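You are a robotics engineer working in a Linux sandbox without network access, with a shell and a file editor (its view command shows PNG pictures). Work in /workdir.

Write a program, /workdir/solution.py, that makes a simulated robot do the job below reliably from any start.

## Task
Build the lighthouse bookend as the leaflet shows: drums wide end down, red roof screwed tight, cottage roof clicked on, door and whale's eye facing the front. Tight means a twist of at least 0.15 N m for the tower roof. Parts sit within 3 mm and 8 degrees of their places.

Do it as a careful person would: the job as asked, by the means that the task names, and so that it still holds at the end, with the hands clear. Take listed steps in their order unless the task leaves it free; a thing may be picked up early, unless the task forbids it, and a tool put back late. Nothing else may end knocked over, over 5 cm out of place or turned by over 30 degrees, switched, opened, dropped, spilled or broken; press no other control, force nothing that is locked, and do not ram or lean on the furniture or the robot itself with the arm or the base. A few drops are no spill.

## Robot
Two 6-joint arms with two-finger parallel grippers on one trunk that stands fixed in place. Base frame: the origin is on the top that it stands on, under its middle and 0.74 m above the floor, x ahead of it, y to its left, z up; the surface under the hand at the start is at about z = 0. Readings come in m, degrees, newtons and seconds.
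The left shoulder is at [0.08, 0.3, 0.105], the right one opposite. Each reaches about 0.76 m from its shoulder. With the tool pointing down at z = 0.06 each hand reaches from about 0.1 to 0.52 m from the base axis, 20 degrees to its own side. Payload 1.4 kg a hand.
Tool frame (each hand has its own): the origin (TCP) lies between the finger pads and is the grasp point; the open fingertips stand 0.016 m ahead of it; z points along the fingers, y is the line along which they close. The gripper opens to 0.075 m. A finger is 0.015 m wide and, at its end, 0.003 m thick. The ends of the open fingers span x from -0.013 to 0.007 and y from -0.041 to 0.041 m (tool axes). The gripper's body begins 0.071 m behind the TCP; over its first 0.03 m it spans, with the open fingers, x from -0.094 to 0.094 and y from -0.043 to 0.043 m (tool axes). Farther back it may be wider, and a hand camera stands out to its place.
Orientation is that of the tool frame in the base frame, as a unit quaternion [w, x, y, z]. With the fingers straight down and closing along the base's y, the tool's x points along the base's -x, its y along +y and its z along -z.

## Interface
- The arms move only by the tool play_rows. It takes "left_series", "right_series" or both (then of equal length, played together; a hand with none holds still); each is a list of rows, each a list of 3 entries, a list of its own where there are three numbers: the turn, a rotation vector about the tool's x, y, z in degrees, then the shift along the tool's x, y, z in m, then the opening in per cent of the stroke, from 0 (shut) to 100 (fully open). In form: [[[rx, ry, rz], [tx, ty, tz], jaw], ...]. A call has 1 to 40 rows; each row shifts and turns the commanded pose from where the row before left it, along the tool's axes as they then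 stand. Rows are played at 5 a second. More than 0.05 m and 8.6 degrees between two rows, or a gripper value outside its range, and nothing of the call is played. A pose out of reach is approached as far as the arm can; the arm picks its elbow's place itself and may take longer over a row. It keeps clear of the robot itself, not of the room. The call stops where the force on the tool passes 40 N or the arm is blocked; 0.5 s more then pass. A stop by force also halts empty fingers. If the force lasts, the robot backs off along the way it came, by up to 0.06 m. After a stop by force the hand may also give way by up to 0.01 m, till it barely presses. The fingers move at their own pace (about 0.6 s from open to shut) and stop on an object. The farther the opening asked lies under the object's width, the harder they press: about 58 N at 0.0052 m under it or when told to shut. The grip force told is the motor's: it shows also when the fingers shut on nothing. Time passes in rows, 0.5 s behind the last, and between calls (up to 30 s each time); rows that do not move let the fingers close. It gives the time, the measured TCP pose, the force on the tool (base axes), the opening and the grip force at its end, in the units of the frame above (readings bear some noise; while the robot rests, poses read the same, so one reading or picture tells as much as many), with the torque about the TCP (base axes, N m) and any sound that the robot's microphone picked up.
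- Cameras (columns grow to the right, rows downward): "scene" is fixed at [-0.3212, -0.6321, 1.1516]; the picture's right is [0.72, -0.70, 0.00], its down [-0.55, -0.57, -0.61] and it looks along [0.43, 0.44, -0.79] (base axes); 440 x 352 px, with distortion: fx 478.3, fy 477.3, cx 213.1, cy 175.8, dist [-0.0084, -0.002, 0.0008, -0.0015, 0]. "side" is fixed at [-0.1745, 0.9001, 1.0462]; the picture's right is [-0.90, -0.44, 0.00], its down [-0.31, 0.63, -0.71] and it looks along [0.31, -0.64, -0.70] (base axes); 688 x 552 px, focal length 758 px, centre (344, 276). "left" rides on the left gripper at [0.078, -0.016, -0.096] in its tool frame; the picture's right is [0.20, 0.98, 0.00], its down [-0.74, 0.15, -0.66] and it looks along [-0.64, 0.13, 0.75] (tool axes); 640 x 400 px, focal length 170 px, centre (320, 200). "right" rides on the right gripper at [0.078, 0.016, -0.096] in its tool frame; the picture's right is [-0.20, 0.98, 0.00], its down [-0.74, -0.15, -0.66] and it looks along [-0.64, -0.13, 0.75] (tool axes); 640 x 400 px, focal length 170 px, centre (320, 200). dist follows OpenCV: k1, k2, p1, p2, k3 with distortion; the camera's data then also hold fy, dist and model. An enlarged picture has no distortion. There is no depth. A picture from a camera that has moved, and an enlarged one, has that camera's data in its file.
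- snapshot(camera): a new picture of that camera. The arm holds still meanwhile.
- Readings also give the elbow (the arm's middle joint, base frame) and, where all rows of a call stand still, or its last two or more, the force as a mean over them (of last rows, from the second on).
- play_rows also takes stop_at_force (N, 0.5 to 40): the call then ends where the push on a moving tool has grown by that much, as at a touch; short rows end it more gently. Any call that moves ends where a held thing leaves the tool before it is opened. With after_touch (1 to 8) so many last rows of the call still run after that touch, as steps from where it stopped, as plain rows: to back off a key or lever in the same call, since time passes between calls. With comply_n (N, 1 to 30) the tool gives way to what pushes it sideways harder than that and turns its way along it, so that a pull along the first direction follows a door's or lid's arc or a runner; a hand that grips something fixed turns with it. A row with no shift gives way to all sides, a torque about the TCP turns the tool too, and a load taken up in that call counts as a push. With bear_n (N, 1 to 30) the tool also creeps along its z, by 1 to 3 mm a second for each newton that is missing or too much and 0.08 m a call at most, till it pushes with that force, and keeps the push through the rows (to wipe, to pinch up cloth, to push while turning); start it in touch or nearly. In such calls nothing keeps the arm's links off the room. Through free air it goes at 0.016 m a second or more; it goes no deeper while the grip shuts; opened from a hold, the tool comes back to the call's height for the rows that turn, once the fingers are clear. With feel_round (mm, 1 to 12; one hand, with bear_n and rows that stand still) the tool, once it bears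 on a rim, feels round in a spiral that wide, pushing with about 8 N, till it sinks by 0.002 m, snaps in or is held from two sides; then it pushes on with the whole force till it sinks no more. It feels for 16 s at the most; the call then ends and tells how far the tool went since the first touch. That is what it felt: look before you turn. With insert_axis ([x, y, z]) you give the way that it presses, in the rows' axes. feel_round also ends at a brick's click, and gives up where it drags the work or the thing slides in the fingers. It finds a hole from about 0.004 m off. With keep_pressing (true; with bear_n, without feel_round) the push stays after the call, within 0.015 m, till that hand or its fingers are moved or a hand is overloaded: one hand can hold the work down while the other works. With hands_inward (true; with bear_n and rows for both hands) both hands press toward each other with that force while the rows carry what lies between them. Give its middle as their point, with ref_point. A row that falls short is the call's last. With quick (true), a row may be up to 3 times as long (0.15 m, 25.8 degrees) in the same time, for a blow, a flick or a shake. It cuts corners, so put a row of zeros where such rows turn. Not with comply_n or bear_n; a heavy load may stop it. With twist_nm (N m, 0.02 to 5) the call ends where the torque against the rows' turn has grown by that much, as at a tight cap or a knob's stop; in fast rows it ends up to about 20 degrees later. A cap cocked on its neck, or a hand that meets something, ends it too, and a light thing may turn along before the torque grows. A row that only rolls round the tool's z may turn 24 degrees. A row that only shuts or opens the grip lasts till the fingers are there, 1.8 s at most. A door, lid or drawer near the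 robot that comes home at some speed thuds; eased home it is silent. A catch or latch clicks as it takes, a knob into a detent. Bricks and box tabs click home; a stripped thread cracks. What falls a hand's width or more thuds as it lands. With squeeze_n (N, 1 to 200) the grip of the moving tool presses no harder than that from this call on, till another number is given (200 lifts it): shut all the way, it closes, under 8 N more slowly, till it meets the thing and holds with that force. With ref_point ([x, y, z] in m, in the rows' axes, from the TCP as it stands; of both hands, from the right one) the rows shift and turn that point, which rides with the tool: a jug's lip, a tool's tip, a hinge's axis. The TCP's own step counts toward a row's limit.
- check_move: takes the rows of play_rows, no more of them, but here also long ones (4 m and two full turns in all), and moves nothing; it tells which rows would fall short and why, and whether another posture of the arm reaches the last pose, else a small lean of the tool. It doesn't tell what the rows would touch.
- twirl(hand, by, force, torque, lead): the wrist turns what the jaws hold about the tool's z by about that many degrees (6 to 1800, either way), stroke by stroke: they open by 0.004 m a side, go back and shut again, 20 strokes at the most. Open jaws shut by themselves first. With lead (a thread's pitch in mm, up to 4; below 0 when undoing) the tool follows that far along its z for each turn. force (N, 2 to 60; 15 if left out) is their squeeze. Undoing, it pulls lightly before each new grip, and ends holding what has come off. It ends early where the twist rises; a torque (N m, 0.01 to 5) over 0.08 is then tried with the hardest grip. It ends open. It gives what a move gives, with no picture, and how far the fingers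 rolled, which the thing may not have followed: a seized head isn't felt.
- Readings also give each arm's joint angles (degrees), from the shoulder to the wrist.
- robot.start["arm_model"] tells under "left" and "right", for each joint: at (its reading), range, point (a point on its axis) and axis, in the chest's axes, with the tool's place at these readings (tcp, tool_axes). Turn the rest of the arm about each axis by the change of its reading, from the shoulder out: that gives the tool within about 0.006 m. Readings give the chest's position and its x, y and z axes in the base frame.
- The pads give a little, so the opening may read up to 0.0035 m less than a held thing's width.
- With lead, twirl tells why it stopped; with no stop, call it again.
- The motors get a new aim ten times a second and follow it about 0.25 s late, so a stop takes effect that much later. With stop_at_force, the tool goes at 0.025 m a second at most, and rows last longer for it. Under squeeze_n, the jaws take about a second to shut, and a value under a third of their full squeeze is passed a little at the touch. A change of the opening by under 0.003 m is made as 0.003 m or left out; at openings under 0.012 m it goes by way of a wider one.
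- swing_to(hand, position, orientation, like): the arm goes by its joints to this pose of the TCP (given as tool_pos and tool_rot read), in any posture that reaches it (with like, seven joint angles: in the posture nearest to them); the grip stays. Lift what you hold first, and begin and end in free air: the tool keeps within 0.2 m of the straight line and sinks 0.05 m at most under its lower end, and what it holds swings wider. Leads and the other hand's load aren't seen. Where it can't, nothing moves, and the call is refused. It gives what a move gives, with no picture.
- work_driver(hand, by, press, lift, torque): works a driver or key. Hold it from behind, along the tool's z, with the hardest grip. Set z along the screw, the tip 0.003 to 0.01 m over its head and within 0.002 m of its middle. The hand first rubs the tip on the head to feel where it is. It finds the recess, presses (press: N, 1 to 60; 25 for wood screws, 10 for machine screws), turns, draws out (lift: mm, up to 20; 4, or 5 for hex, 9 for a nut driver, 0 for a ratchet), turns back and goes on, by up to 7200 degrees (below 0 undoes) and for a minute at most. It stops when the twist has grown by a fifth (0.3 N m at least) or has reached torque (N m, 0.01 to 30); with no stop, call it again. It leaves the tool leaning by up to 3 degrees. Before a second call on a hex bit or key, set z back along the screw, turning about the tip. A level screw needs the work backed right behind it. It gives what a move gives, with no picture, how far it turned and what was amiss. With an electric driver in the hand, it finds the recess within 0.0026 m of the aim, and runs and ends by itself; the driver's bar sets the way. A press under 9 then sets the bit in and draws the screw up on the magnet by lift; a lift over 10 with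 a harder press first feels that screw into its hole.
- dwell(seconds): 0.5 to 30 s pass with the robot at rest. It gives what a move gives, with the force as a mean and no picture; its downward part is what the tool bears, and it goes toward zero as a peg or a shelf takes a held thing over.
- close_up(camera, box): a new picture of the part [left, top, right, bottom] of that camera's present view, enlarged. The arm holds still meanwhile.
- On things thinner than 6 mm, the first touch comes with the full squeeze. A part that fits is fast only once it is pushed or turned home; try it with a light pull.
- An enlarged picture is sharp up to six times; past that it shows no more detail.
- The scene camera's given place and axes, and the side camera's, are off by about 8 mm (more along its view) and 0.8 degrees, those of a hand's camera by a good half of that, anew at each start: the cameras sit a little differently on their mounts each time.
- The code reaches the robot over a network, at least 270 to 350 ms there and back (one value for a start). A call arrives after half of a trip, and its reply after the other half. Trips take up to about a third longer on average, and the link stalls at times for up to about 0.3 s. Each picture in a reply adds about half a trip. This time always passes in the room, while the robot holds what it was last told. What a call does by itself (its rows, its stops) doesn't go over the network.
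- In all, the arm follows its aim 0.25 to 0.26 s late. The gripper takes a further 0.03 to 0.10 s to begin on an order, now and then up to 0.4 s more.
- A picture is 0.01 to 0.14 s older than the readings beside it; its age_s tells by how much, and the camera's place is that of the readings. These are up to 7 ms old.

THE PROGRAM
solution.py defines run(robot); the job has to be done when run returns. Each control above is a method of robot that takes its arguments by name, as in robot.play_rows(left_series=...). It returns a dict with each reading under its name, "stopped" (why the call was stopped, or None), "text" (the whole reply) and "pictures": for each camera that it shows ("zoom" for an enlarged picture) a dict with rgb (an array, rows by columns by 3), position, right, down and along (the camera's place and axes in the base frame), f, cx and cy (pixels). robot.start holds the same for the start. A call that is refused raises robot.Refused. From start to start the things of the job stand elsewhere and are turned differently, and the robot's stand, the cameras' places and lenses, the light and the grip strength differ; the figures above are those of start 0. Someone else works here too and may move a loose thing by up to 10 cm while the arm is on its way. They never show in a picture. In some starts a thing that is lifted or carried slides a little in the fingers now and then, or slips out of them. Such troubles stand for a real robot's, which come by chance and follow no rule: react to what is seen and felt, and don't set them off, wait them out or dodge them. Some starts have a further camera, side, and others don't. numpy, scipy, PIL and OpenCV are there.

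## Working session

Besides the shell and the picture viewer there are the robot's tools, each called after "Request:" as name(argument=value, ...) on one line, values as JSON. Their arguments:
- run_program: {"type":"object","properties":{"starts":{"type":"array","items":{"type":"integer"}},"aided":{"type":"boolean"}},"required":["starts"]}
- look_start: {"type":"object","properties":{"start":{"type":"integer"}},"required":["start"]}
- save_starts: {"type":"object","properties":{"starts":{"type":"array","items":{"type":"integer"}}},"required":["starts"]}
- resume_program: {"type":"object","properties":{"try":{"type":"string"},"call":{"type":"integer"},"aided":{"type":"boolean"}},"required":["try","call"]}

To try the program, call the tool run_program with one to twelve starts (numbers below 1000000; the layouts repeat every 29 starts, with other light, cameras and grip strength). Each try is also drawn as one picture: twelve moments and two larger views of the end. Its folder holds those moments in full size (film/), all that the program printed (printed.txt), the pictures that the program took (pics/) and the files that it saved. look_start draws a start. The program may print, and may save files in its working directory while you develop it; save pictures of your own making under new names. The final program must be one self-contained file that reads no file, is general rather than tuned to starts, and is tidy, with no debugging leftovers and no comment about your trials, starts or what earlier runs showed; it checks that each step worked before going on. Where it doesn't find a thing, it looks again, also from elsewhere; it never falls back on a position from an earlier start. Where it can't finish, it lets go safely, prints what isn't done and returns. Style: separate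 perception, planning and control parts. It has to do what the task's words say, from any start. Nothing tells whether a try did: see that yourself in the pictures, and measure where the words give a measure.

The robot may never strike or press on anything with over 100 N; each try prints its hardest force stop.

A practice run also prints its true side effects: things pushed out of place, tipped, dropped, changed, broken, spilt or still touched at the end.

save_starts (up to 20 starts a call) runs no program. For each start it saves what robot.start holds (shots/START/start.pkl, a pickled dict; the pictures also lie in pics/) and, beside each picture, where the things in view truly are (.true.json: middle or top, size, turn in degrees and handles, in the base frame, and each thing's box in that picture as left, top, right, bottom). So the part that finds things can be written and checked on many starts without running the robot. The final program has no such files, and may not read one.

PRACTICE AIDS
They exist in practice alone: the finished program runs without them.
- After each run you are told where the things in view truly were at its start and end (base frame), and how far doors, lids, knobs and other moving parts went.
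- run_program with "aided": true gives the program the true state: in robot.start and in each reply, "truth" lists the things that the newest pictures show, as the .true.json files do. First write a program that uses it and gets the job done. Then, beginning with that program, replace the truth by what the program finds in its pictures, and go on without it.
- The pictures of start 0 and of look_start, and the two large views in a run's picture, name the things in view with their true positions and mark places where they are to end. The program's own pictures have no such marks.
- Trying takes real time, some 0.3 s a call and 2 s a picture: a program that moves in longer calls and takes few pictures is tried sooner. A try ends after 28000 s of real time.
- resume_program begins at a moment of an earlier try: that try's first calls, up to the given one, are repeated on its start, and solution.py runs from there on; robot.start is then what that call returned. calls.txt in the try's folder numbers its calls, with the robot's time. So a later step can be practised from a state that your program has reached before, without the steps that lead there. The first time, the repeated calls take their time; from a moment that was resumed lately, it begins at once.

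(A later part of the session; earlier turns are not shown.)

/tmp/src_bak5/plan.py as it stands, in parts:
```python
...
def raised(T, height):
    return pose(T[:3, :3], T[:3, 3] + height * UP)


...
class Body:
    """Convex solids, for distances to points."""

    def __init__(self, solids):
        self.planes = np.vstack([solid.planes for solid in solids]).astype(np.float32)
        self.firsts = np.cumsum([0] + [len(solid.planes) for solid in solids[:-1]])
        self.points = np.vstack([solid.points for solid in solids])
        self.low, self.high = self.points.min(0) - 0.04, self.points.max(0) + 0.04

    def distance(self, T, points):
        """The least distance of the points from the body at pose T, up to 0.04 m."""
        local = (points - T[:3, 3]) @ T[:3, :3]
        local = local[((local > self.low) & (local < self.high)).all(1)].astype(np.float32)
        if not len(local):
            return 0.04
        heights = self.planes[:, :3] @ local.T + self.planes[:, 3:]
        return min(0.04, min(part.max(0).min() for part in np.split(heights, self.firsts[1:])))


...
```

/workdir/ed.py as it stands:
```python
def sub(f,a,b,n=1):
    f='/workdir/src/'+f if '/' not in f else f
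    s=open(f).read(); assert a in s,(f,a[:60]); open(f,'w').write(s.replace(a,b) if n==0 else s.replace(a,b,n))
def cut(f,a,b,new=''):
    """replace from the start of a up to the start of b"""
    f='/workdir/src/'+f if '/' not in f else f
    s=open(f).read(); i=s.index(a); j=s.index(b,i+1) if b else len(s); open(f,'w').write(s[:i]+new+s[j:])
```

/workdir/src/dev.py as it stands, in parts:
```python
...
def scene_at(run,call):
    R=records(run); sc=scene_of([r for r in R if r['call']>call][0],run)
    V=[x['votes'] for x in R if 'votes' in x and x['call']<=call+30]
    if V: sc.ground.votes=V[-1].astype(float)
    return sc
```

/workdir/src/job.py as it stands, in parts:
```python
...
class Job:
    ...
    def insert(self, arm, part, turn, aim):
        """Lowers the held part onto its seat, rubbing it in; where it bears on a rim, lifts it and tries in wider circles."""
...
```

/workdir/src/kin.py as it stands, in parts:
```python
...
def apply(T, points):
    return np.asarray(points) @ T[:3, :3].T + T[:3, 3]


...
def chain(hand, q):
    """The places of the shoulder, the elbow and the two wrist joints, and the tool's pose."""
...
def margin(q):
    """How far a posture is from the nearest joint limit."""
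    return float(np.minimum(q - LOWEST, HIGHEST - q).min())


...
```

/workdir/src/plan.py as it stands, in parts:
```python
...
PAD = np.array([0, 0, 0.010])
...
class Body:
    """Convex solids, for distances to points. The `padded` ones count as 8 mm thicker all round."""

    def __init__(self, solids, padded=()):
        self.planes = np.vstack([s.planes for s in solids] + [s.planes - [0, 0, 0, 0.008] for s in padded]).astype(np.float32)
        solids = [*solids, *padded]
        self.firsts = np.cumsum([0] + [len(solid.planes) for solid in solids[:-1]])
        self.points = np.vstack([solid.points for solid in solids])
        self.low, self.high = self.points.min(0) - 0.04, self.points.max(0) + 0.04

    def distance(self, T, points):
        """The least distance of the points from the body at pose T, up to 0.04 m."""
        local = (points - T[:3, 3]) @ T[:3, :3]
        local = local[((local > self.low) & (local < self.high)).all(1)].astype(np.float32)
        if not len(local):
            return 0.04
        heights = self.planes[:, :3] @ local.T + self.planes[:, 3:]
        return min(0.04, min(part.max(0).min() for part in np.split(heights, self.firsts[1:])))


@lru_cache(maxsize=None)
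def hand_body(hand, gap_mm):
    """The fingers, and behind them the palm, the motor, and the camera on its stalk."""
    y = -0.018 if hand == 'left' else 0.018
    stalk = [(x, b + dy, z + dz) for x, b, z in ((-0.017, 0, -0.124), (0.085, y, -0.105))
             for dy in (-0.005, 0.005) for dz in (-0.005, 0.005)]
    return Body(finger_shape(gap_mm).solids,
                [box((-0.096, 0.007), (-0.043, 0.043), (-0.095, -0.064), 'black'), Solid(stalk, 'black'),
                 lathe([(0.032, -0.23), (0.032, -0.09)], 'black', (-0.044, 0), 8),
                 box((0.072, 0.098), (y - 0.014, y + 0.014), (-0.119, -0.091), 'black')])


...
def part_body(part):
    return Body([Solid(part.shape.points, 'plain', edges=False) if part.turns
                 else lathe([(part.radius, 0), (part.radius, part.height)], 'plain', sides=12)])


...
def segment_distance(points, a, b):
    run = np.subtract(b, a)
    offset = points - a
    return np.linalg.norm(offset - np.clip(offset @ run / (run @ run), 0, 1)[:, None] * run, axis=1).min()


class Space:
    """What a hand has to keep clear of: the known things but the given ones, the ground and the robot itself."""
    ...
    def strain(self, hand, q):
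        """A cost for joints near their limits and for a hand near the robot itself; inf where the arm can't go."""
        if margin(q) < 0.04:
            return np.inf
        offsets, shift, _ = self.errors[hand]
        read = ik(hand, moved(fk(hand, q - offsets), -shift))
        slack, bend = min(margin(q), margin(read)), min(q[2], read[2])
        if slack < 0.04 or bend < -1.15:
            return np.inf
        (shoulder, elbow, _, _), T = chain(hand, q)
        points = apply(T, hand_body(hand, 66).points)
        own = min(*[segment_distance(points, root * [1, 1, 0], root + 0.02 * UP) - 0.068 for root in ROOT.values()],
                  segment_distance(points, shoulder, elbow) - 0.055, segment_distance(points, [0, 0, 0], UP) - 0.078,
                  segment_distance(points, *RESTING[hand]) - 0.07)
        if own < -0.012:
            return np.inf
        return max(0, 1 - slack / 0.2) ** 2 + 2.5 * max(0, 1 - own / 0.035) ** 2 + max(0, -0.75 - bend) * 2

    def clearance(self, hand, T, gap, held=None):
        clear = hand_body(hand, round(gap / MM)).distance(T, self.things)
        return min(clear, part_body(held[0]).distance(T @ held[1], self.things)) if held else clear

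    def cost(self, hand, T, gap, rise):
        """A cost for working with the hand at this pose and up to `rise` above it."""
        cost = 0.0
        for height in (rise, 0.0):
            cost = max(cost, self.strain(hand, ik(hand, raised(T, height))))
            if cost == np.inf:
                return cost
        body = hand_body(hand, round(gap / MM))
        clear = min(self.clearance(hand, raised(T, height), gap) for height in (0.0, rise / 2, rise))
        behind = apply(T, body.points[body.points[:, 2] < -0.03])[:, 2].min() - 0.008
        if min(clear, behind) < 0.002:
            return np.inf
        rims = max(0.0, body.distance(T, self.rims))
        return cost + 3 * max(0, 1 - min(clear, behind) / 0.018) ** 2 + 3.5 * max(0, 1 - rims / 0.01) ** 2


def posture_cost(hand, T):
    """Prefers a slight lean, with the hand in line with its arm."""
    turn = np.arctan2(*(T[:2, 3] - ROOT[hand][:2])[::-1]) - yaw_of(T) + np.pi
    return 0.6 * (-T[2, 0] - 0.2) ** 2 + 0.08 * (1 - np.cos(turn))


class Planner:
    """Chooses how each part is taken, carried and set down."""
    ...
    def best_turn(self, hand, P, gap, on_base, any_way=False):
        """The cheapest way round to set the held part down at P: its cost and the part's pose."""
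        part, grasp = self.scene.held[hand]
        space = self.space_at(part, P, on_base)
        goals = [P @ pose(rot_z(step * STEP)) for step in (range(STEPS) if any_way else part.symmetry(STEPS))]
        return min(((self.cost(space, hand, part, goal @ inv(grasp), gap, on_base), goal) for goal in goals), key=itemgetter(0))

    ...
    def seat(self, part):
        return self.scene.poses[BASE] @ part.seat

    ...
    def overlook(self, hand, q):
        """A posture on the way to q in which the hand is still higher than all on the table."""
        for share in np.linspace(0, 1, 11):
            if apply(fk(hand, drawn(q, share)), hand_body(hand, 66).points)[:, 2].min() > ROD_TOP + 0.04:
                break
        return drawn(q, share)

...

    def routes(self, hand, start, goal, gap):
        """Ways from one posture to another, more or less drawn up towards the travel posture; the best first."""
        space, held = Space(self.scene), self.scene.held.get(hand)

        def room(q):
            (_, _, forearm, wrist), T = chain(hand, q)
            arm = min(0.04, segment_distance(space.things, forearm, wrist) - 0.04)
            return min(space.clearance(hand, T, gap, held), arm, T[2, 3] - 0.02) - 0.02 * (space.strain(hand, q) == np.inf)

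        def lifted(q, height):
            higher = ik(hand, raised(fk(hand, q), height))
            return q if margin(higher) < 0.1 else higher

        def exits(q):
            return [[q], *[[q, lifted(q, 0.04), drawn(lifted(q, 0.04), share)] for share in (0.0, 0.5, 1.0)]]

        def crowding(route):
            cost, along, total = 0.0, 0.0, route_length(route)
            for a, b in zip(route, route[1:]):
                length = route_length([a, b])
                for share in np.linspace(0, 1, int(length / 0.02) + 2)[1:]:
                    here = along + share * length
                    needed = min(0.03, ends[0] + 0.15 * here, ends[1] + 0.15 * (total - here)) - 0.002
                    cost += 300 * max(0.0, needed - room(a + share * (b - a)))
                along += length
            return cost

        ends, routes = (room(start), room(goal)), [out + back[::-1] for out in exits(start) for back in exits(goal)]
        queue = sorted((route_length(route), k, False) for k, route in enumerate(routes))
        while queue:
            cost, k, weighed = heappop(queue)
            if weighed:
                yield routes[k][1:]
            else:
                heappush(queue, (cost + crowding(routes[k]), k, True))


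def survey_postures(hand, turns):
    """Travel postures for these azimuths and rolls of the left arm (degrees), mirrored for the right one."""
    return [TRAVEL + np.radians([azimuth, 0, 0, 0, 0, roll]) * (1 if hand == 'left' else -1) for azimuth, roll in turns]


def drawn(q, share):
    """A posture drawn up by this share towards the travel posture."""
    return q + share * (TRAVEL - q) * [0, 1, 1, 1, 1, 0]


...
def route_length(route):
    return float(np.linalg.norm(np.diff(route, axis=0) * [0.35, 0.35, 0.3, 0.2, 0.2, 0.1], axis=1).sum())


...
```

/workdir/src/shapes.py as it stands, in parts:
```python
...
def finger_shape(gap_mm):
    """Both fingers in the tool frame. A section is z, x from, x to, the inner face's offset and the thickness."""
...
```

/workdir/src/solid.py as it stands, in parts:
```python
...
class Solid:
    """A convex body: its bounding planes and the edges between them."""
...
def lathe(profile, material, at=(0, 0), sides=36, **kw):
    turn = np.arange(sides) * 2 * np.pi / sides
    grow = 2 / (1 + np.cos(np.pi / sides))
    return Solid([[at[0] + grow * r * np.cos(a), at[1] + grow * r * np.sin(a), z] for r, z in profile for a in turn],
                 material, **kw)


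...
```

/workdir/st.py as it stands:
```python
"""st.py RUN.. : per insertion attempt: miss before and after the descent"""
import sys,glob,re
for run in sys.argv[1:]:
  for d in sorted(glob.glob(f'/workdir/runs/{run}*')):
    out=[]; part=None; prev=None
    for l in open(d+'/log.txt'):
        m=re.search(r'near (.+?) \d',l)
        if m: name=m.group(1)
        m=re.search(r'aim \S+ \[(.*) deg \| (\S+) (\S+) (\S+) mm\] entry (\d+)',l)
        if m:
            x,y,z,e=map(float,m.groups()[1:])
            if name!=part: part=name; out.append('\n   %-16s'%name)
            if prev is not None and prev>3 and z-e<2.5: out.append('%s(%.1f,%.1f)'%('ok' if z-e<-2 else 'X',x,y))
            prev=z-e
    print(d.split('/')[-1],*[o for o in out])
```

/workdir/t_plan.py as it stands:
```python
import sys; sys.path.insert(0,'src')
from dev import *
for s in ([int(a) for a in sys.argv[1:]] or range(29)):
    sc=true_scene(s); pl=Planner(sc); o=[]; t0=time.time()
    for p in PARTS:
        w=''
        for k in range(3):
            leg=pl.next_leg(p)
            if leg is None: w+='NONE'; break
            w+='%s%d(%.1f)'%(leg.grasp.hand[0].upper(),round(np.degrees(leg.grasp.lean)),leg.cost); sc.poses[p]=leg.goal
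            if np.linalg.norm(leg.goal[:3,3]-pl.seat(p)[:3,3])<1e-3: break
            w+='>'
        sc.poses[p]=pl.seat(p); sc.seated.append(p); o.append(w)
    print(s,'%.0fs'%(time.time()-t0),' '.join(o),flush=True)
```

```bash
cd /workdir && python - <<'EOF'
from ed import *
sub('plan.py','''    """Convex solids, for distances to points. The `padded` ones count as 8 mm thicker all round."""

    def __init__(self, solids, padded=()):
        self.planes = np.vstack([s.planes for s in solids] + [s.planes - [0, 0, 0, 0.008] for s in padded]).astype(np.float32)
        solids = [*solids, *padded]
''','''    """Convex solids, for distances to points."""

    def __init__(self, solids):
        self.planes = np.vstack([solid.planes for solid in solids]).astype(np.float32)
''')
cut('plan.py','def hand_body','@lru_cache(maxsize=None)\ndef part_body','''def finger_body(gap_mm):
    return Body(finger_shape(gap_mm).solids)


@lru_cache(maxsize=None)
def hand_body(hand):
    """What lies behind the fingers: the palm, the motor, and the camera on its stalk."""
    y = -0.018 if hand == 'left' else 0.018
    stalk = [(x, b + dy, z + dz) for x, b, z in ((-0.017, 0, -0.124), (0.085, y, -0.105))
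             for dy in (-0.005, 0.005) for dz in (-0.005, 0.005)]
    return Body([box((-0.096, 0.007), (-0.043, 0.043), (-0.095, -0.064), 'black'), Solid(stalk, 'black'),
                 lathe([(0.032, -0.23), (0.032, -0.09)], 'black', (-0.044, 0), 8),
                 box((0.072, 0.098), (y - 0.014, y + 0.014), (-0.119, -0.091), 'black')])


''')
sub('plan.py',"points = apply(T, hand_body(hand, 66).points)","points = apply(T, np.vstack([hand_body(hand).points, finger_body(66).points]))")
cut('plan.py','    def clearance(self','def posture_cost','''    def clearance(self, hand, T, gap, held=None):
        """The room round the fingers with what they hold, and the room round the rest of the hand."""
        ahead = finger_body(round(gap / MM)).distance(T, self.things)
        if held:
            ahead = min(ahead, part_body(held[0]).distance(T @ held[1], self.things))
        return ahead, min(hand_body(hand).distance(T, self.things), apply(T, hand_body(hand).points)[:, 2].min() - TRAY_FLOOR)

    def cost(self, hand, T, gap, rise):
        """A cost for working with the hand at this pose and up to `rise` above it."""
        cost = 0.0
        for height in (rise, 0.0):
            cost = max(cost, self.strain(hand, ik(hand, raised(T, height))))
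            if cost == np.inf:
                return cost
        ahead, behind = np.min([self.clearance(hand, raised(T, height), gap) for height in (0.0, rise / 2, rise)], 0)
        if min(ahead, behind) < 0.001:
            return np.inf
        rims = max(0.0, min(body.distance(T, self.rims) for body in (finger_body(round(gap / MM)), hand_body(hand))))
        return cost + 3 * crowding(ahead, 0.018) + 4 * crowding(behind, 0.026) + 3.5 * crowding(rims, 0.01)


def crowding(room, enough):
    return max(0.0, 1 - room / enough) ** 2


''')
sub('plan.py',"return max(0, 1 - slack / 0.2) ** 2 + 2.5 * max(0, 1 - own / 0.035) ** 2 +","return crowding(slack, 0.2) + 2.5 * crowding(own, 0.035) +")
sub('plan.py',"if apply(fk(hand, drawn(q, share)), hand_body(hand, 66).points)[:, 2].min() > ROD_TOP + 0.04:","if apply(fk(hand, drawn(q, share)), [PAD, *hand_body(hand).points])[:, 2].min() > ROD_TOP + 0.045:")
cut('plan.py','    def routes(self','def survey_postures','''    def routes(self, hand, start, goal, gap):
        """Clear ways from one posture to another, more or less drawn up towards the travel posture; the best first."""
        space, held = Space(self.scene), self.scene.held.get(hand)

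        def room(q):
            (_, _, forearm, wrist), T = chain(hand, q)
            arm = min(0.04, segment_distance(space.things, forearm, wrist) - 0.04)
            return min(*space.clearance(hand, T, gap, held), arm)

        def lifted(q, height):
            higher = ik(hand, raised(fk(hand, q), height))
            return higher if margin(higher) > 0.1 else lifted(q, height - 0.01) if height > 0.015 else q

        def exits(q):
            low, high = lifted(q, 0.04), lifted(q, 0.11)
            return [[q], *[[q, low, drawn(low, share)] for share in (0.0, 0.5, 1.0)], [q, low, high, drawn(high, 0.7)]]

        def risk(route):
            cost, along, total = 0.0, 0.0, route_length(route)
            for a, b in zip(route, route[1:]):
                length = route_length([a, b])
                for share in np.linspace(0, 1, int(length / 0.015) + 2)[1:]:
                    here, q = along + share * length, a + share * (b - a)
                    needed, there = min(0.03, ends[0] + 0.15 * here, ends[1] + 0.15 * (total - here)) - 0.002, room(q)
                    if there < min(0.0, needed - 0.008):
                        return np.inf
                    cost += 220 * max(0.0, needed - there) + 2 * (space.strain(hand, q) == np.inf)
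                along += length
            return cost

        ends, routes = (room(start), room(goal)), [out + back[::-1] for out in exits(start) for back in exits(goal)]
        queue = sorted((route_length(route), k, False) for k, route in enumerate(routes))
        while queue and queue[0][0] < np.inf:
            cost, k, weighed = heappop(queue)
            if weighed:
                yield routes[k][1:]
            else:
                heappush(queue, (cost + risk(routes[k]), k, True))


''')
EOF
cat > /tmp/t.py <<'EOF'
import sys; sys.path.insert(0,'/workdir/src')
from dev import *
from itertools import islice
sc=scene_at('031_start22',136); pl=Planner(sc); h='right'; part,g=sc.held[h]; P=pl.seat(part); T=raised(P@inv(g),0.036); q=ik(h,T); q0=pl.overlook(h,q); sp=Space(sc)
print(pl.best_turn(h,P,.05,True)[0])
for r in [[q]]+list(islice(pl.routes(h,q0,q,.032),3)):
    r=[q0]+r; print(len(r),np.array([min(sp.clearance(h,fk(h,a+s*(b-a)),.032,(part,g))) for a,b in zip(r,r[1:]) for s in np.linspace(0,1,12)])*1e3//1)
EOF
python /tmp/t.py; (python t_plan.py $(seq 0 14) > /tmp/o1 & python t_plan.py $(seq 15 28) > /tmp/o2; wait); cat /tmp/o1 /tmp/o2 | cut -c1-70
```

```text
3.3475953236726714
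2 [ 40.  40.  36.  17.   0.  -7. -12.  -6.  11.  21.  13.   5.]
5 [40. 40. 40. 40. 40. 40. 40. 40. 40. 40. 40. 40. 40. 40. 40. 40. 39. 35. 31. 26. 20. 30. 40. 40. 40. 40. 40. 40. 40. 40. 40. 40. 36. 30. 24. 18. 18. 14. 11.  8.  6.  6.  5.  5.  5.  5.  5.  5.]
7 [40. 40. 40. 40. 40. 40. 40. 40. 40. 40. 40. 40. 40. 40. 40. 40. 40. 40. 40. 40. 40. 40. 40. 40. 40. 40. 40. 40. 40. 40. 40. 40. 40. 40. 40. 40. 40. 40. 40. 40. 39. 35. 31. 26. 20. 30. 40. 40. 40.
 40. 40. 40. 40. 40. 40. 40. 36. 30. 24. 18. 18. 14. 11.  8.  6.  6.  5.  5.  5.  5.  5.  5.]
7 [40. 40. 40. 40. 40. 40. 40. 40. 40. 40. 40. 40. 40. 40. 40. 40. 40. 40. 40. 40. 40. 40. 40. 40. 40. 40. 40. 40. 40. 40. 40. 40. 40. 40. 40. 40. 40. 40. 40. 40. 39. 35. 31. 26. 20. 30. 40. 40. 40.
 40. 40. 40. 40. 40. 40. 40. 36. 30. 24. 18. 18. 14. 11.  8.  6.  6.  5.  5.  5.  5.  5.  5.]
0 9s R10(1.9) R0(2.1)>L5(0.8) R10(0.8) L5(3.8)>R20(0.1) L35(0.2) L35(0
1 11s R10(2.7) R20(2.7)>R20(1.4) R15(1.3) R20(0.0) L25(0.1) L25(0.1) R
2 7s R10(1.8) R-15(3.0)>R35(1.4) R30(1.6) R20(0.1) L30(0.2) L30(0.2) R
3 8s L10(2.0) L0(1.0) L5(0.8) L-25(2.8) L20(0.0) L20(0.0) L20(0.1) L20
4 7s R-5(2.4) R0(0.9) R15(0.9) R-20(1.2) L25(0.1) L25(0.1) L25(0.1) L2
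5 4s R10(1.9) R5(1.5) R10(1.0) R20(0.0) L20(0.0) L20(0.0) L20(0.0) L20
6 4s R40(2.0) R30(1.0) R5(0.9) R25(0.1) L35(0.2) L35(0.2) R25(0.1) L35
7 14s R0(5.1)>L10(3.7) R-25(2.3) R30(1.1) R25(0.1) L30(0.1) L30(0.1) R
8 10s R25(3.9)>L40(2.1) L5(0.8) L5(0.8) L20(0.1) L20(0.0) L20(0.0) L20
9 5s R10(1.9) R-5(1.0) R5(0.9) L25(0.1) L25(0.1) L25(0.1) L25(0.1) L25
10 11s L10(1.7) R10(2.7)>L25(1.5) L-20(2.5) L20(0.5) L25(0.5) L25(0.5)
11 10s R25(3.1)>L5(1.7) L5(0.8) R5(0.8) L15(3.8) L20(0.0) L20(0.0) L20
12 4s L10(1.7) L10(0.9) L10(0.8) L20(0.0) L20(0.0) L20(0.0) L20(0.0) L
13 8s R10(2.7)>L5(1.4) R25(0.8) R15(0.9) L25(0.1) L30(0.1) L25(0.1) L2
14 3s L10(1.6) L25(1.0) L5(0.9) L20(0.1) L20(0.0) L20(0.0) L20(0.0) L2
15 10s R-10(3.4)>R10(2.0) R10(2.1)>L25(0.8) R5(0.8) R35(0.3) L30(0.1) 
16 4s L10(1.6) L10(1.0) L5(0.9) L20(0.0) L20(0.0) L20(0.0) L20(0.0) L2
17 7s R5(3.5)>R40(2.0) R5(0.8) R5(0.8) R15(0.5) L40(0.8) R30(0.1) R20(
18 8s R10(3.3)>L40(2.0) L5(0.9) L5(0.9) L25(0.1) L20(0.0) L20(0.0) L20
19 8s R-10(3.6)>L10(1.7) R30(1.4) R5(0.8) L20(0.1) L25(0.1) L25(0.1) L
20 4s L5(1.4) L5(0.9) L5(0.8) L15(0.7) L20(0.0) L20(0.0) L20(0.0) L20(
21 4s R10(1.9) R-25(1.9) R5(0.8) R25(0.1) L30(0.1) L30(0.1) L25(0.1) L
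22 8s R10(1.8) R5(0.8) R5(0.9) R40(3.0) R30(0.1) R20(0.0) R20(0.0) R25
23 7s R10(1.9) R10(2.1)>R25(0.8) R15(0.9) L20(0.1) L20(0.1) L20(0.1) L
24 10s R40(2.0) R5(2.1)>R5(0.8) R5(0.8) R20(0.0) L30(0.1) L30(0.1) R25
25 4s L0(1.5) L0(0.9) L5(0.8) L20(0.1) L20(0.0) L20(0.0) L20(0.0) L20(
26 4s L5(1.5) L-5(0.9) L5(0.8) L20(1.9) L20(0.0) L20(0.0) L20(0.0) L20
27 15s R30(7.1)>L-20(5.7) L-25(2.1) L5(2.4) L20(0.1) L25(0.1) L25(0.1)
28 4s L10(1.6) L-5(1.0) L5(0.9) L20(0.1) L20(0.1) L20(0.1) L20(0.1) L2
```

Request:
run_program(starts=[8,15,19,13,4,27], aided=true)

```text
start 8: the program ran to its end; ended at 1276 s after 853 calls; force stops 0; side effects: none; picture: runs/037_start8/film.png
truly, at the start (base frame, m): bookend base middle [0.297, 0.237, 0.083], turned -163.0 degrees; rock disc middle [0.231, 0.414, 0.013], turned -76.0 degrees; large red drum middle [0.275, 0.601, 0.018], turned -76.0 degrees; large white drum middle [0.297, 0.519, 0.018], turned -76.0 degrees; small red drum middle [0.328, 0.43, 0.016], turned 19.0 degrees; small white drum middle [0.22, 0.573, 0.016], turned 16.0 degrees; gallery disc middle [0.53, 0.611, 0.006], turned 154.0 degrees; lantern drum middle [0.394, 0.5, 0.016], turned -76.0 degrees; toy cottage middle [0.23, -0.019, 0.023], turned -92.0 degrees; toy whale middle [0.227, -0.073, 0.025], turned 22.0 degrees; tower roof middle [0.373, 0.583, 0.022], turned -76.0 degrees; cottage roof middle [0.329, -0.039, 0.017], turned 78.0 degrees; tower tray middle [0.297, 0.519, 0.006], turned -76.0 degrees; island tray middle [0.307, -0.082, 0.01], turned -92.0 degrees
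truly, at the end (base frame, m): bookend base middle [0.246, 0.173, 0.083], turned -164.0 degrees; rock disc middle [0.272, 0.161, 0.031], turned -73.0 degrees; large red drum middle [0.273, 0.161, 0.05], turned -167.0 degrees; large white drum middle [0.273, 0.161, 0.074], turned -149.0 degrees; small red drum middle [0.272, 0.161, 0.096], turned 19.0 degrees; small white drum middle [0.273, 0.161, 0.116], turned -43.0 degrees; gallery disc middle [0.272, 0.161, 0.131], turned 93.0 degrees; lantern drum middle [0.273, 0.161, 0.147], turned -136.0 degrees; toy cottage middle [0.19, 0.129, 0.041], turned -164.0 degrees; toy whale middle [0.195, 0.197, 0.031], turned -164.0 degrees; tower roof middle [0.272, 0.161, 0.172], turned -166.0 degrees; cottage roof middle [0.19, 0.129, 0.061], turned 17.0 degrees; tower tray middle [0.297, 0.519, 0.006], turned -76.0 degrees
Setback: the arm did not get through
The bookend is built.

start 15: the program ran to its end; ended at 1272 s after 831 calls; force stops 0; side effects: none; picture: runs/037_start15/film.png
truly, at the start (base frame, m): bookend base middle [0.246, -0.086, 0.083], turned 166.0 degrees; rock disc middle [0.099, 0.161, 0.007], turned -59.0 degrees; large red drum middle [0.355, 0.315, 0.018], turned -90.0 degrees; large white drum middle [0.355, 0.23, 0.018], turned -90.0 degrees; small red drum middle [0.348, 0.134, 0.016], turned 0.0 degrees; small white drum middle [0.281, 0.301, 0.016], turned -31.0 degrees; gallery disc middle [0.329, 0.429, 0.006], turned 141.0 degrees; lantern drum middle [0.434, 0.168, 0.016], turned 131.0 degrees; toy cottage middle [0.228, -0.31, 0.023], turned -93.0 degrees; toy whale middle [0.229, -0.381, 0.025], turned 153.0 degrees; tower roof middle [0.445, 0.273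, 0.022], turned -90.0 degrees; cottage roof middle [0.34, -0.332, 0.017], turned 79.0 degrees; tower tray middle [0.355, 0.23, 0.006], turned -90.0 degrees; island tray middle [0.305, -0.374, 0.01], turned -93.0 degrees; lighthouse bookend leaflet middle [0.619, -0.156, 0.133], turned -93.0 degrees
truly, at the end (base frame, m): bookend base middle [0.246, -0.086, 0.083], turned 166.0 degrees; rock disc middle [0.263, -0.11, 0.031], turned -131.0 degrees; large red drum middle [0.263, -0.109, 0.05], turned -171.0 degrees; large white drum middle [0.264, -0.11, 0.074], turned -130.0 degrees; small red drum middle [0.264, -0.109, 0.096], turned -14.0 degrees; small white drum middle [0.264, -0.109, 0.116], turned -130.0 degrees; gallery disc middle [0.264, -0.109, 0.131], turned 49.0 degrees; lantern drum middle [0.264, -0.109, 0.147], turned 85.0 degrees; toy cottage middle [0.176, -0.096, 0.041], turned 166.0 degrees; toy whale middle [0.215, -0.039, 0.031], turned 166.0 degrees; tower roof middle [0.263, -0.109, 0.172], turned -132.0 degrees; cottage roof middle [0.176, -0.096, 0.061], turned 166.0 degrees; island tray middle [0.305, -0.374, 0.01], turned -93.0 degrees; tower tray middle [0.355, 0.23, 0.006], turned -90.0 degrees
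The bookend is built.

start 19: the program ran to its end; ended at 1304 s after 855 calls; force stops 0; side effects: none; picture: runs/037_start19/film.png
truly, at the start (base frame, m): bookend base middle [0.262, -0.046, 0.083], turned -52.0 degrees; rock disc middle [0.332, 0.455, 0.007], turned -105.0 degrees; large red drum middle [0.305, 0.315, 0.018], turned -90.0 degrees; large white drum middle [0.321, 0.225, 0.018], turned 24.0 degrees; small red drum middle [0.305, 0.145, 0.016], turned -90.0 degrees; small white drum middle [0.215, 0.315, 0.016], turned -90.0 degrees; gallery disc middle [0.237, 0.153, 0.012], turned 129.0 degrees; lantern drum middle [0.395, 0.187, 0.016], turned -90.0 degrees; toy cottage middle [0.216, -0.306, 0.023], turned -89.0 degrees; toy whale middle [0.221, -0.374, 0.025], turned 169.0 degrees; tower roof middle [0.395, 0.273, 0.022], turned -90.0 degrees; cottage roof middle [0.311, -0.297, 0.017], turned 54.0 degrees; tower tray middle [0.305, 0.23, 0.006], turned -90.0 degrees; island tray middle [0.297, -0.365, 0.01], turned -89.0 degrees; lighthouse bookend leaflet middle [0.574, -0.05, 0.133], turned -90.0 degrees
truly, at the end (base frame, m): bookend base middle [0.263, -0.046, 0.083], turned -52.0 degrees; rock disc middle [0.263, -0.017, 0.031], turned 173.0 degrees; large red drum middle [0.263, -0.017, 0.05], turned 153.0 degrees; large white drum middle [0.263, -0.018, 0.074], turned -13.0 degrees; small red drum middle [0.263, -0.017, 0.096], turned -111.0 degrees; small white drum middle [0.263, -0.017, 0.116], turned -52.0 degrees; gallery disc middle [0.263, -0.017, 0.131], turned 164.0 degrees; lantern drum middle [0.263, -0.017, 0.147], turned -125.0 degrees; toy cottage middle [0.324, -0.082, 0.041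], turned -52.0 degrees; toy whale middle [0.259, -0.102, 0.031], turned -52.0 degrees; tower roof middle [0.263, -0.017, 0.172], turned -140.0 degrees; cottage roof middle [0.324, -0.082, 0.061], turned 128.0 degrees; island tray middle [0.297, -0.365, 0.01], turned -89.0 degrees; tower tray middle [0.305, 0.23, 0.006], turned -90.0 degrees
The bookend is built.

start 13: the program ran to its end; ended at 1201 s after 803 calls; force stops 0; side effects: none; picture: runs/037_start13/film.png
truly, at the start (base frame, m): bookend base middle [0.391, 0.046, 0.083], turned -97.0 degrees; rock disc middle [0.216, 0.521, 0.007], turned -173.0 degrees; large red drum middle [0.363, 0.43, 0.018], turned -78.0 degrees; large white drum middle [0.355, 0.33, 0.018], turned -90.0 degrees; small red drum middle [0.355, 0.245, 0.016], turned -90.0 degrees; small white drum middle [0.265, 0.415, 0.016], turned -90.0 degrees; gallery disc middle [0.184, -0.023, 0.006], turned -123.0 degrees; lantern drum middle [0.445, 0.287, 0.016], turned -90.0 degrees; toy cottage middle [0.257, -0.182, 0.023], turned -86.0 degrees; toy whale middle [0.265, -0.299, 0.027], turned -86.0 degrees; tower roof middle [0.445, 0.373, 0.022], turned -90.0 degrees; cottage roof middle [0.357, -0.184, 0.017], turned 57.0 degrees; tower tray middle [0.355, 0.33, 0.006], turned -90.0 degrees; island tray middle [0.341, -0.236, 0.01], turned -86.0 degrees; lighthouse bookend leaflet middle [0.625, 0.051, 0.133], turned -89.0 degrees
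truly, at the end (base frame, m): bookend base middle [0.391, 0.046, 0.083], turned -97.0 degrees; rock disc middle [0.412, 0.065, 0.031], turned 136.0 degrees; large red drum middle [0.412, 0.065, 0.05], turned -177.0 degrees; large white drum middle [0.412, 0.065, 0.074], turned -97.0 degrees; small red drum middle [0.412, 0.065, 0.096], turned -141.0 degrees; small white drum middle [0.412, 0.065, 0.116], turned -177.0 degrees; gallery disc middle [0.412, 0.065, 0.131], turned -83.0 degrees; lantern drum middle [0.412, 0.065, 0.147], turned -67.0 degrees; toy cottage middle [0.409, -0.023, 0.041], turned -97.0 degrees; toy whale middle [0.348, 0.008, 0.031], turned -97.0 degrees; tower roof middle [0.412, 0.065, 0.172], turned -111.0 degrees; cottage roof middle [0.409, -0.023, 0.061], turned 83.0 degrees; tower tray middle [0.355, 0.33, 0.006], turned -90.0 degrees; island tray middle [0.341, -0.236, 0.01], turned -86.0 degrees
The bookend is built.

start 4: the program ran to its end; ended at 1281 s after 826 calls; force stops 0; side effects: none; picture: runs/037_start4/film.png
truly, at the start (base frame, m): bookend base middle [0.261, -0.023, 0.083], turned 178.0 degrees; rock disc middle [0.443, 0.002, 0.007], turned 5.0 degrees; large red drum middle [0.355, 0.315, 0.018], turned -90.0 degrees; large white drum middle [0.355, 0.23, 0.018], turned -90.0 degrees; small red drum middle [0.355, 0.145, 0.016], turned -90.0 degrees; small white drum middle [0.265, 0.315, 0.016], turned -90.0 degrees; gallery disc middle [0.147, 0.193, 0.006], turned 91.0 degrees; lantern drum middle [0.445, 0.187, 0.016], turned -90.0 degrees; toy cottage middle [0.22, -0.21, 0.023], turned 162.0 degrees; toy whale middle [0.222, -0.319, 0.027], turned -86.0 degrees; tower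 roof middle [0.445, 0.273, 0.022], turned -90.0 degrees; cottage roof middle [0.331, -0.204, 0.017], turned 130.0 degrees; tower tray middle [0.355, 0.23, 0.006], turned -90.0 degrees; island tray middle [0.298, -0.256, 0.01], turned -86.0 degrees; lighthouse bookend leaflet middle [0.629, -0.04, 0.133], turned -90.0 degrees
truly, at the end (base frame, m): bookend base middle [0.26, -0.023, 0.083], turned 178.0 degrees; rock disc middle [0.282, -0.042, 0.031], turned 172.0 degrees; large red drum middle [0.281, -0.042, 0.05], turned -152.0 degrees; large white drum middle [0.282, -0.042, 0.074], turned -135.0 degrees; small red drum middle [0.282, -0.041, 0.096], turned -122.0 degrees; small white drum middle [0.282, -0.042, 0.116], turned -102.0 degrees; gallery disc middle [0.281, -0.041, 0.131], turned 65.0 degrees; lantern drum middle [0.282, -0.042, 0.147], turned -133.0 degrees; toy cottage middle [0.193, -0.047, 0.041], turned 178.0 degrees; toy whale middle [0.218, 0.016, 0.031], turned 178.0 degrees; tower roof middle [0.282, -0.042, 0.172], turned -161.0 degrees; cottage roof middle [0.193, -0.047, 0.061], turned -2.0 degrees; island tray middle [0.298, -0.256, 0.01], turned -86.0 degrees; tower tray middle [0.355, 0.23, 0.006], turned -90.0 degrees
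Setback: the rock disc is not seen in the fingers
Setback: the rock disc is not seen in the fingers
The bookend is built.

start 27: the program ran to its end; ended at 1305 s after 927 calls; force stops 0; side effects: none; picture: runs/037_start27/film.png
truly, at the start (base frame, m): bookend base middle [0.253, 0.293, 0.083], turned -179.0 degrees; rock disc middle [0.207, 0.524, 0.013], turned -105.0 degrees; large red drum middle [0.314, 0.596, 0.018], turned -90.0 degrees; large white drum middle [0.313, 0.493, 0.018], turned 37.0 degrees; small red drum middle [0.314, 0.426, 0.016], turned -90.0 degrees; small white drum middle [0.224, 0.596, 0.016], turned -90.0 degrees; gallery disc middle [0.148, 0.711, 0.006], turned -87.0 degrees; lantern drum middle [0.404, 0.468, 0.016], turned -90.0 degrees; toy cottage middle [0.164, 0.045, 0.023], turned -90.0 degrees; toy whale middle [0.152, -0.028, 0.026], turned 162.0 degrees; tower roof middle [0.404, 0.554, 0.022], turned -90.0 degrees; cottage roof middle [0.274, 0.045, 0.017], turned -90.0 degrees; tower tray middle [0.314, 0.511, 0.006], turned -90.0 degrees; island tray middle [0.244, -0.015, 0.01], turned -90.0 degrees
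truly, at the end (base frame, m): bookend base middle [0.253, 0.291, 0.083], turned -180.0 degrees; rock disc middle [0.275, 0.273, 0.031], turned -88.0 degrees; large red drum middle [0.274, 0.273, 0.05], turned -163.0 degrees; large white drum middle [0.274, 0.273, 0.074], turned 51.0 degrees; small red drum middle [0.274, 0.273, 0.096], turned -75.0 degrees; small white drum middle [0.275, 0.273, 0.116], turned -132.0 degrees; gallery disc middle [0.274, 0.273, 0.131], turned -177.0 degrees; lantern drum middle [0.275, 0.273, 0.147], turned -133.0 degrees; toy cottage middle [0.186, 0.265, 0.041], turned -180.0 degrees; toy whale middle [0.21, 0.329, 0.031], turned -180.0 degrees; tower roof middle [0.275, 0.273, 0.172], turned -140.0 degrees; cottage roof middle [0.186, 0.265, 0.061], turned 180.0 degrees; tower tray middle [0.314, 0.511, 0.006], turned -90.0 degrees
Setback: the rock disc has slipped from the fingers
Setback: the rock disc has slipped from the fingers
Setback: the large red drum has slipped from the fingers
The bookend is built.
```

```bash
cd /workdir; ./sm 037; python st.py 037 | tr -d '\n' | sed 's/037_/\n/g; s/  */ /g'
```

```text
== 037_start13 picks 13 aims 60 strokes 12 end  801 1192.7
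== 037_start15 picks 14 aims 69 strokes 12 end  829 1262.4
== 037_start19 picks 14 aims 67 strokes 11 end  853 1294.7
== 037_start27 picks 16 aims 58 strokes 16 end  925 1297.5
 324  442.0    stop stopped in row 6 (left hand): the held thing left the tool; the commanded pose is now the measured one []
 324  442.0 SETBACK the rock disc has slipped from the fingers
 325  443.8 LOST rock disc 0.00 true [0.207, 0.521, 0.013] -106.0
 326  445.2 HUNT rock disc [0.2  0.52 0.  ]
 349  472.0    stop stopped in row 7 (left hand): the held thing left the tool; the commanded pose is now the measured one []
 349  472.0 SETBACK the rock disc has slipped from the fingers
 350  473.4 LOST rock disc 0.00 true [0.205, 0.52, 0.013] -104.0
 351  474.9 HUNT rock disc [0.2  0.52 0.  ]
== 037_start4 picks 14 aims 67 strokes 12 end  824 1270.9
 296  443.1 SETBACK the rock disc is not seen in the fingers
 300  447.4 SETBACK the rock disc is not seen in the fingers
== 037_start8 picks 13 aims 66 strokes 12 end  851 1267.5
 215  305.1    stop stopped in row 6 (right hand): the held thing left the tool; the commanded pose is now the measured one []
 215  305.1 SETBACK the arm did not get through
 215  305.1 LOST cottage 0.00 true [0.217, -0.064, 0.023] -132.0
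 216  306.6 HUNT cottage [ 0.2  -0.11  0.  ]

start13 whale cottage cottage roof X(0.1,0.3) rock disc X(0.0,-0.5) large red drum ok(-0.2,0.3) large white drum X(0.0,-0.2) small red drum X(-0.1,-0.3) small white drum ok(0.4,0.1) gallery disc X(0.0,-0.4) lantern drum ok(0.2,0.3) tower roof ok(0.2,1.0)
start15 whale X(0.2,0.2) cottage ok(0.4,0.3) cottage roof X(-0.4,-0.4) rock disc X(1.9,0.4) large red drum X(0.6,0.2) X(1.3,0.0) large white drum X(0.5,0.9) small red drum X(3.0,0.1) small white drum X(0.3,-0.5) gallery disc X(0.5,-1.0) lantern drum ok(-0.1,0.4) tower roof X(0.0,-0.3)
start19 whale X(-0.2,-0.5) X(2.5,-0.1) cottage X(-0.0,-0.1) cottage roof rock disc ok(-0.2,0.2) large red drum X(-0.0,-0.6) large white drum ok(0.7,0.2) small red drum X(0.1,-0.1) small white drum ok(-0.2,0.4) gallery disc lantern drum ok(-0.3,-0.2) tower roof X(-0.7,0.5)
start27 whale cottage X(-0.8,0.8) cottage roof X(0.6,-0.6) rock disc X(-0.1,0.2) large red drum large white drum small red drum X(0.1,-0.3) small white drum X(-0.2,-0.2) gallery disc X(-0.5,0.2) lantern drum ok(-0.7,-0.2) tower roof X(-0.0,0.4)
start4 whale X(0.0,-0.3) X(0.4,0.8) cottage X(0.3,1.2) cottage roof rock disc X(0.5,0.0) large red drum X(-0.4,0.5) large white drum X(0.2,0.2) small red drum X(0.5,-0.1) small white drum X(-0.2,-0.5) gallery disc ok(-0.2,0.5) lantern drum X(0.2,-0.5) tower roof X(0.2,-0.2)
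start8 whale X(-0.2,-1.0) cottage cottage roof X(-0.8,0.9) ok(-0.9,-0.0) rock disc X(-0.5,-0.6) large red drum ok(-0.1,0.4) large white drum X(-0.6,0.2) small red drum X(1.1,-0.4) small white drum gallery disc X(-0.7,0.5) lantern drum X(0.1,0.8) tower roof ok(-0.1,0.0)
```

```bash
cd /workdir && ls && wc -l src/*.py
```

```text
cal_arm.py
cal_arm2.py
cal_base.py
cal_base2.py
cal_base3.py
cal_base4.py
cal_fing.py
cal_parts.py
cal_whale.py
ed.py
h_ins.py
label.py
lg
mk_cal.py
mk_held.py
mont.py
pics
runs
shots
sm
solution.py
src
st.py
start0
stub.py
t_b.py
t_b2.py
t_b3.py
t_cal.py
t_cal2.py
t_cal3.py
t_ground.py
t_h2.py
t_held.py
t_plan.py
t_survey.py
t_whale.py
tmp
vw.py
   190 src/arm.py
    35 src/arm0.py
    79 src/calib.py
    96 src/dev.py
   495 src/job.py
   145 src/kin.py
    39 src/log.py
   345 src/plan.py
    12 src/resume.py
   379 src/scene.py
   128 src/shapes.py
   105 src/solid.py
   299 src/vis.py
  2347 total
```

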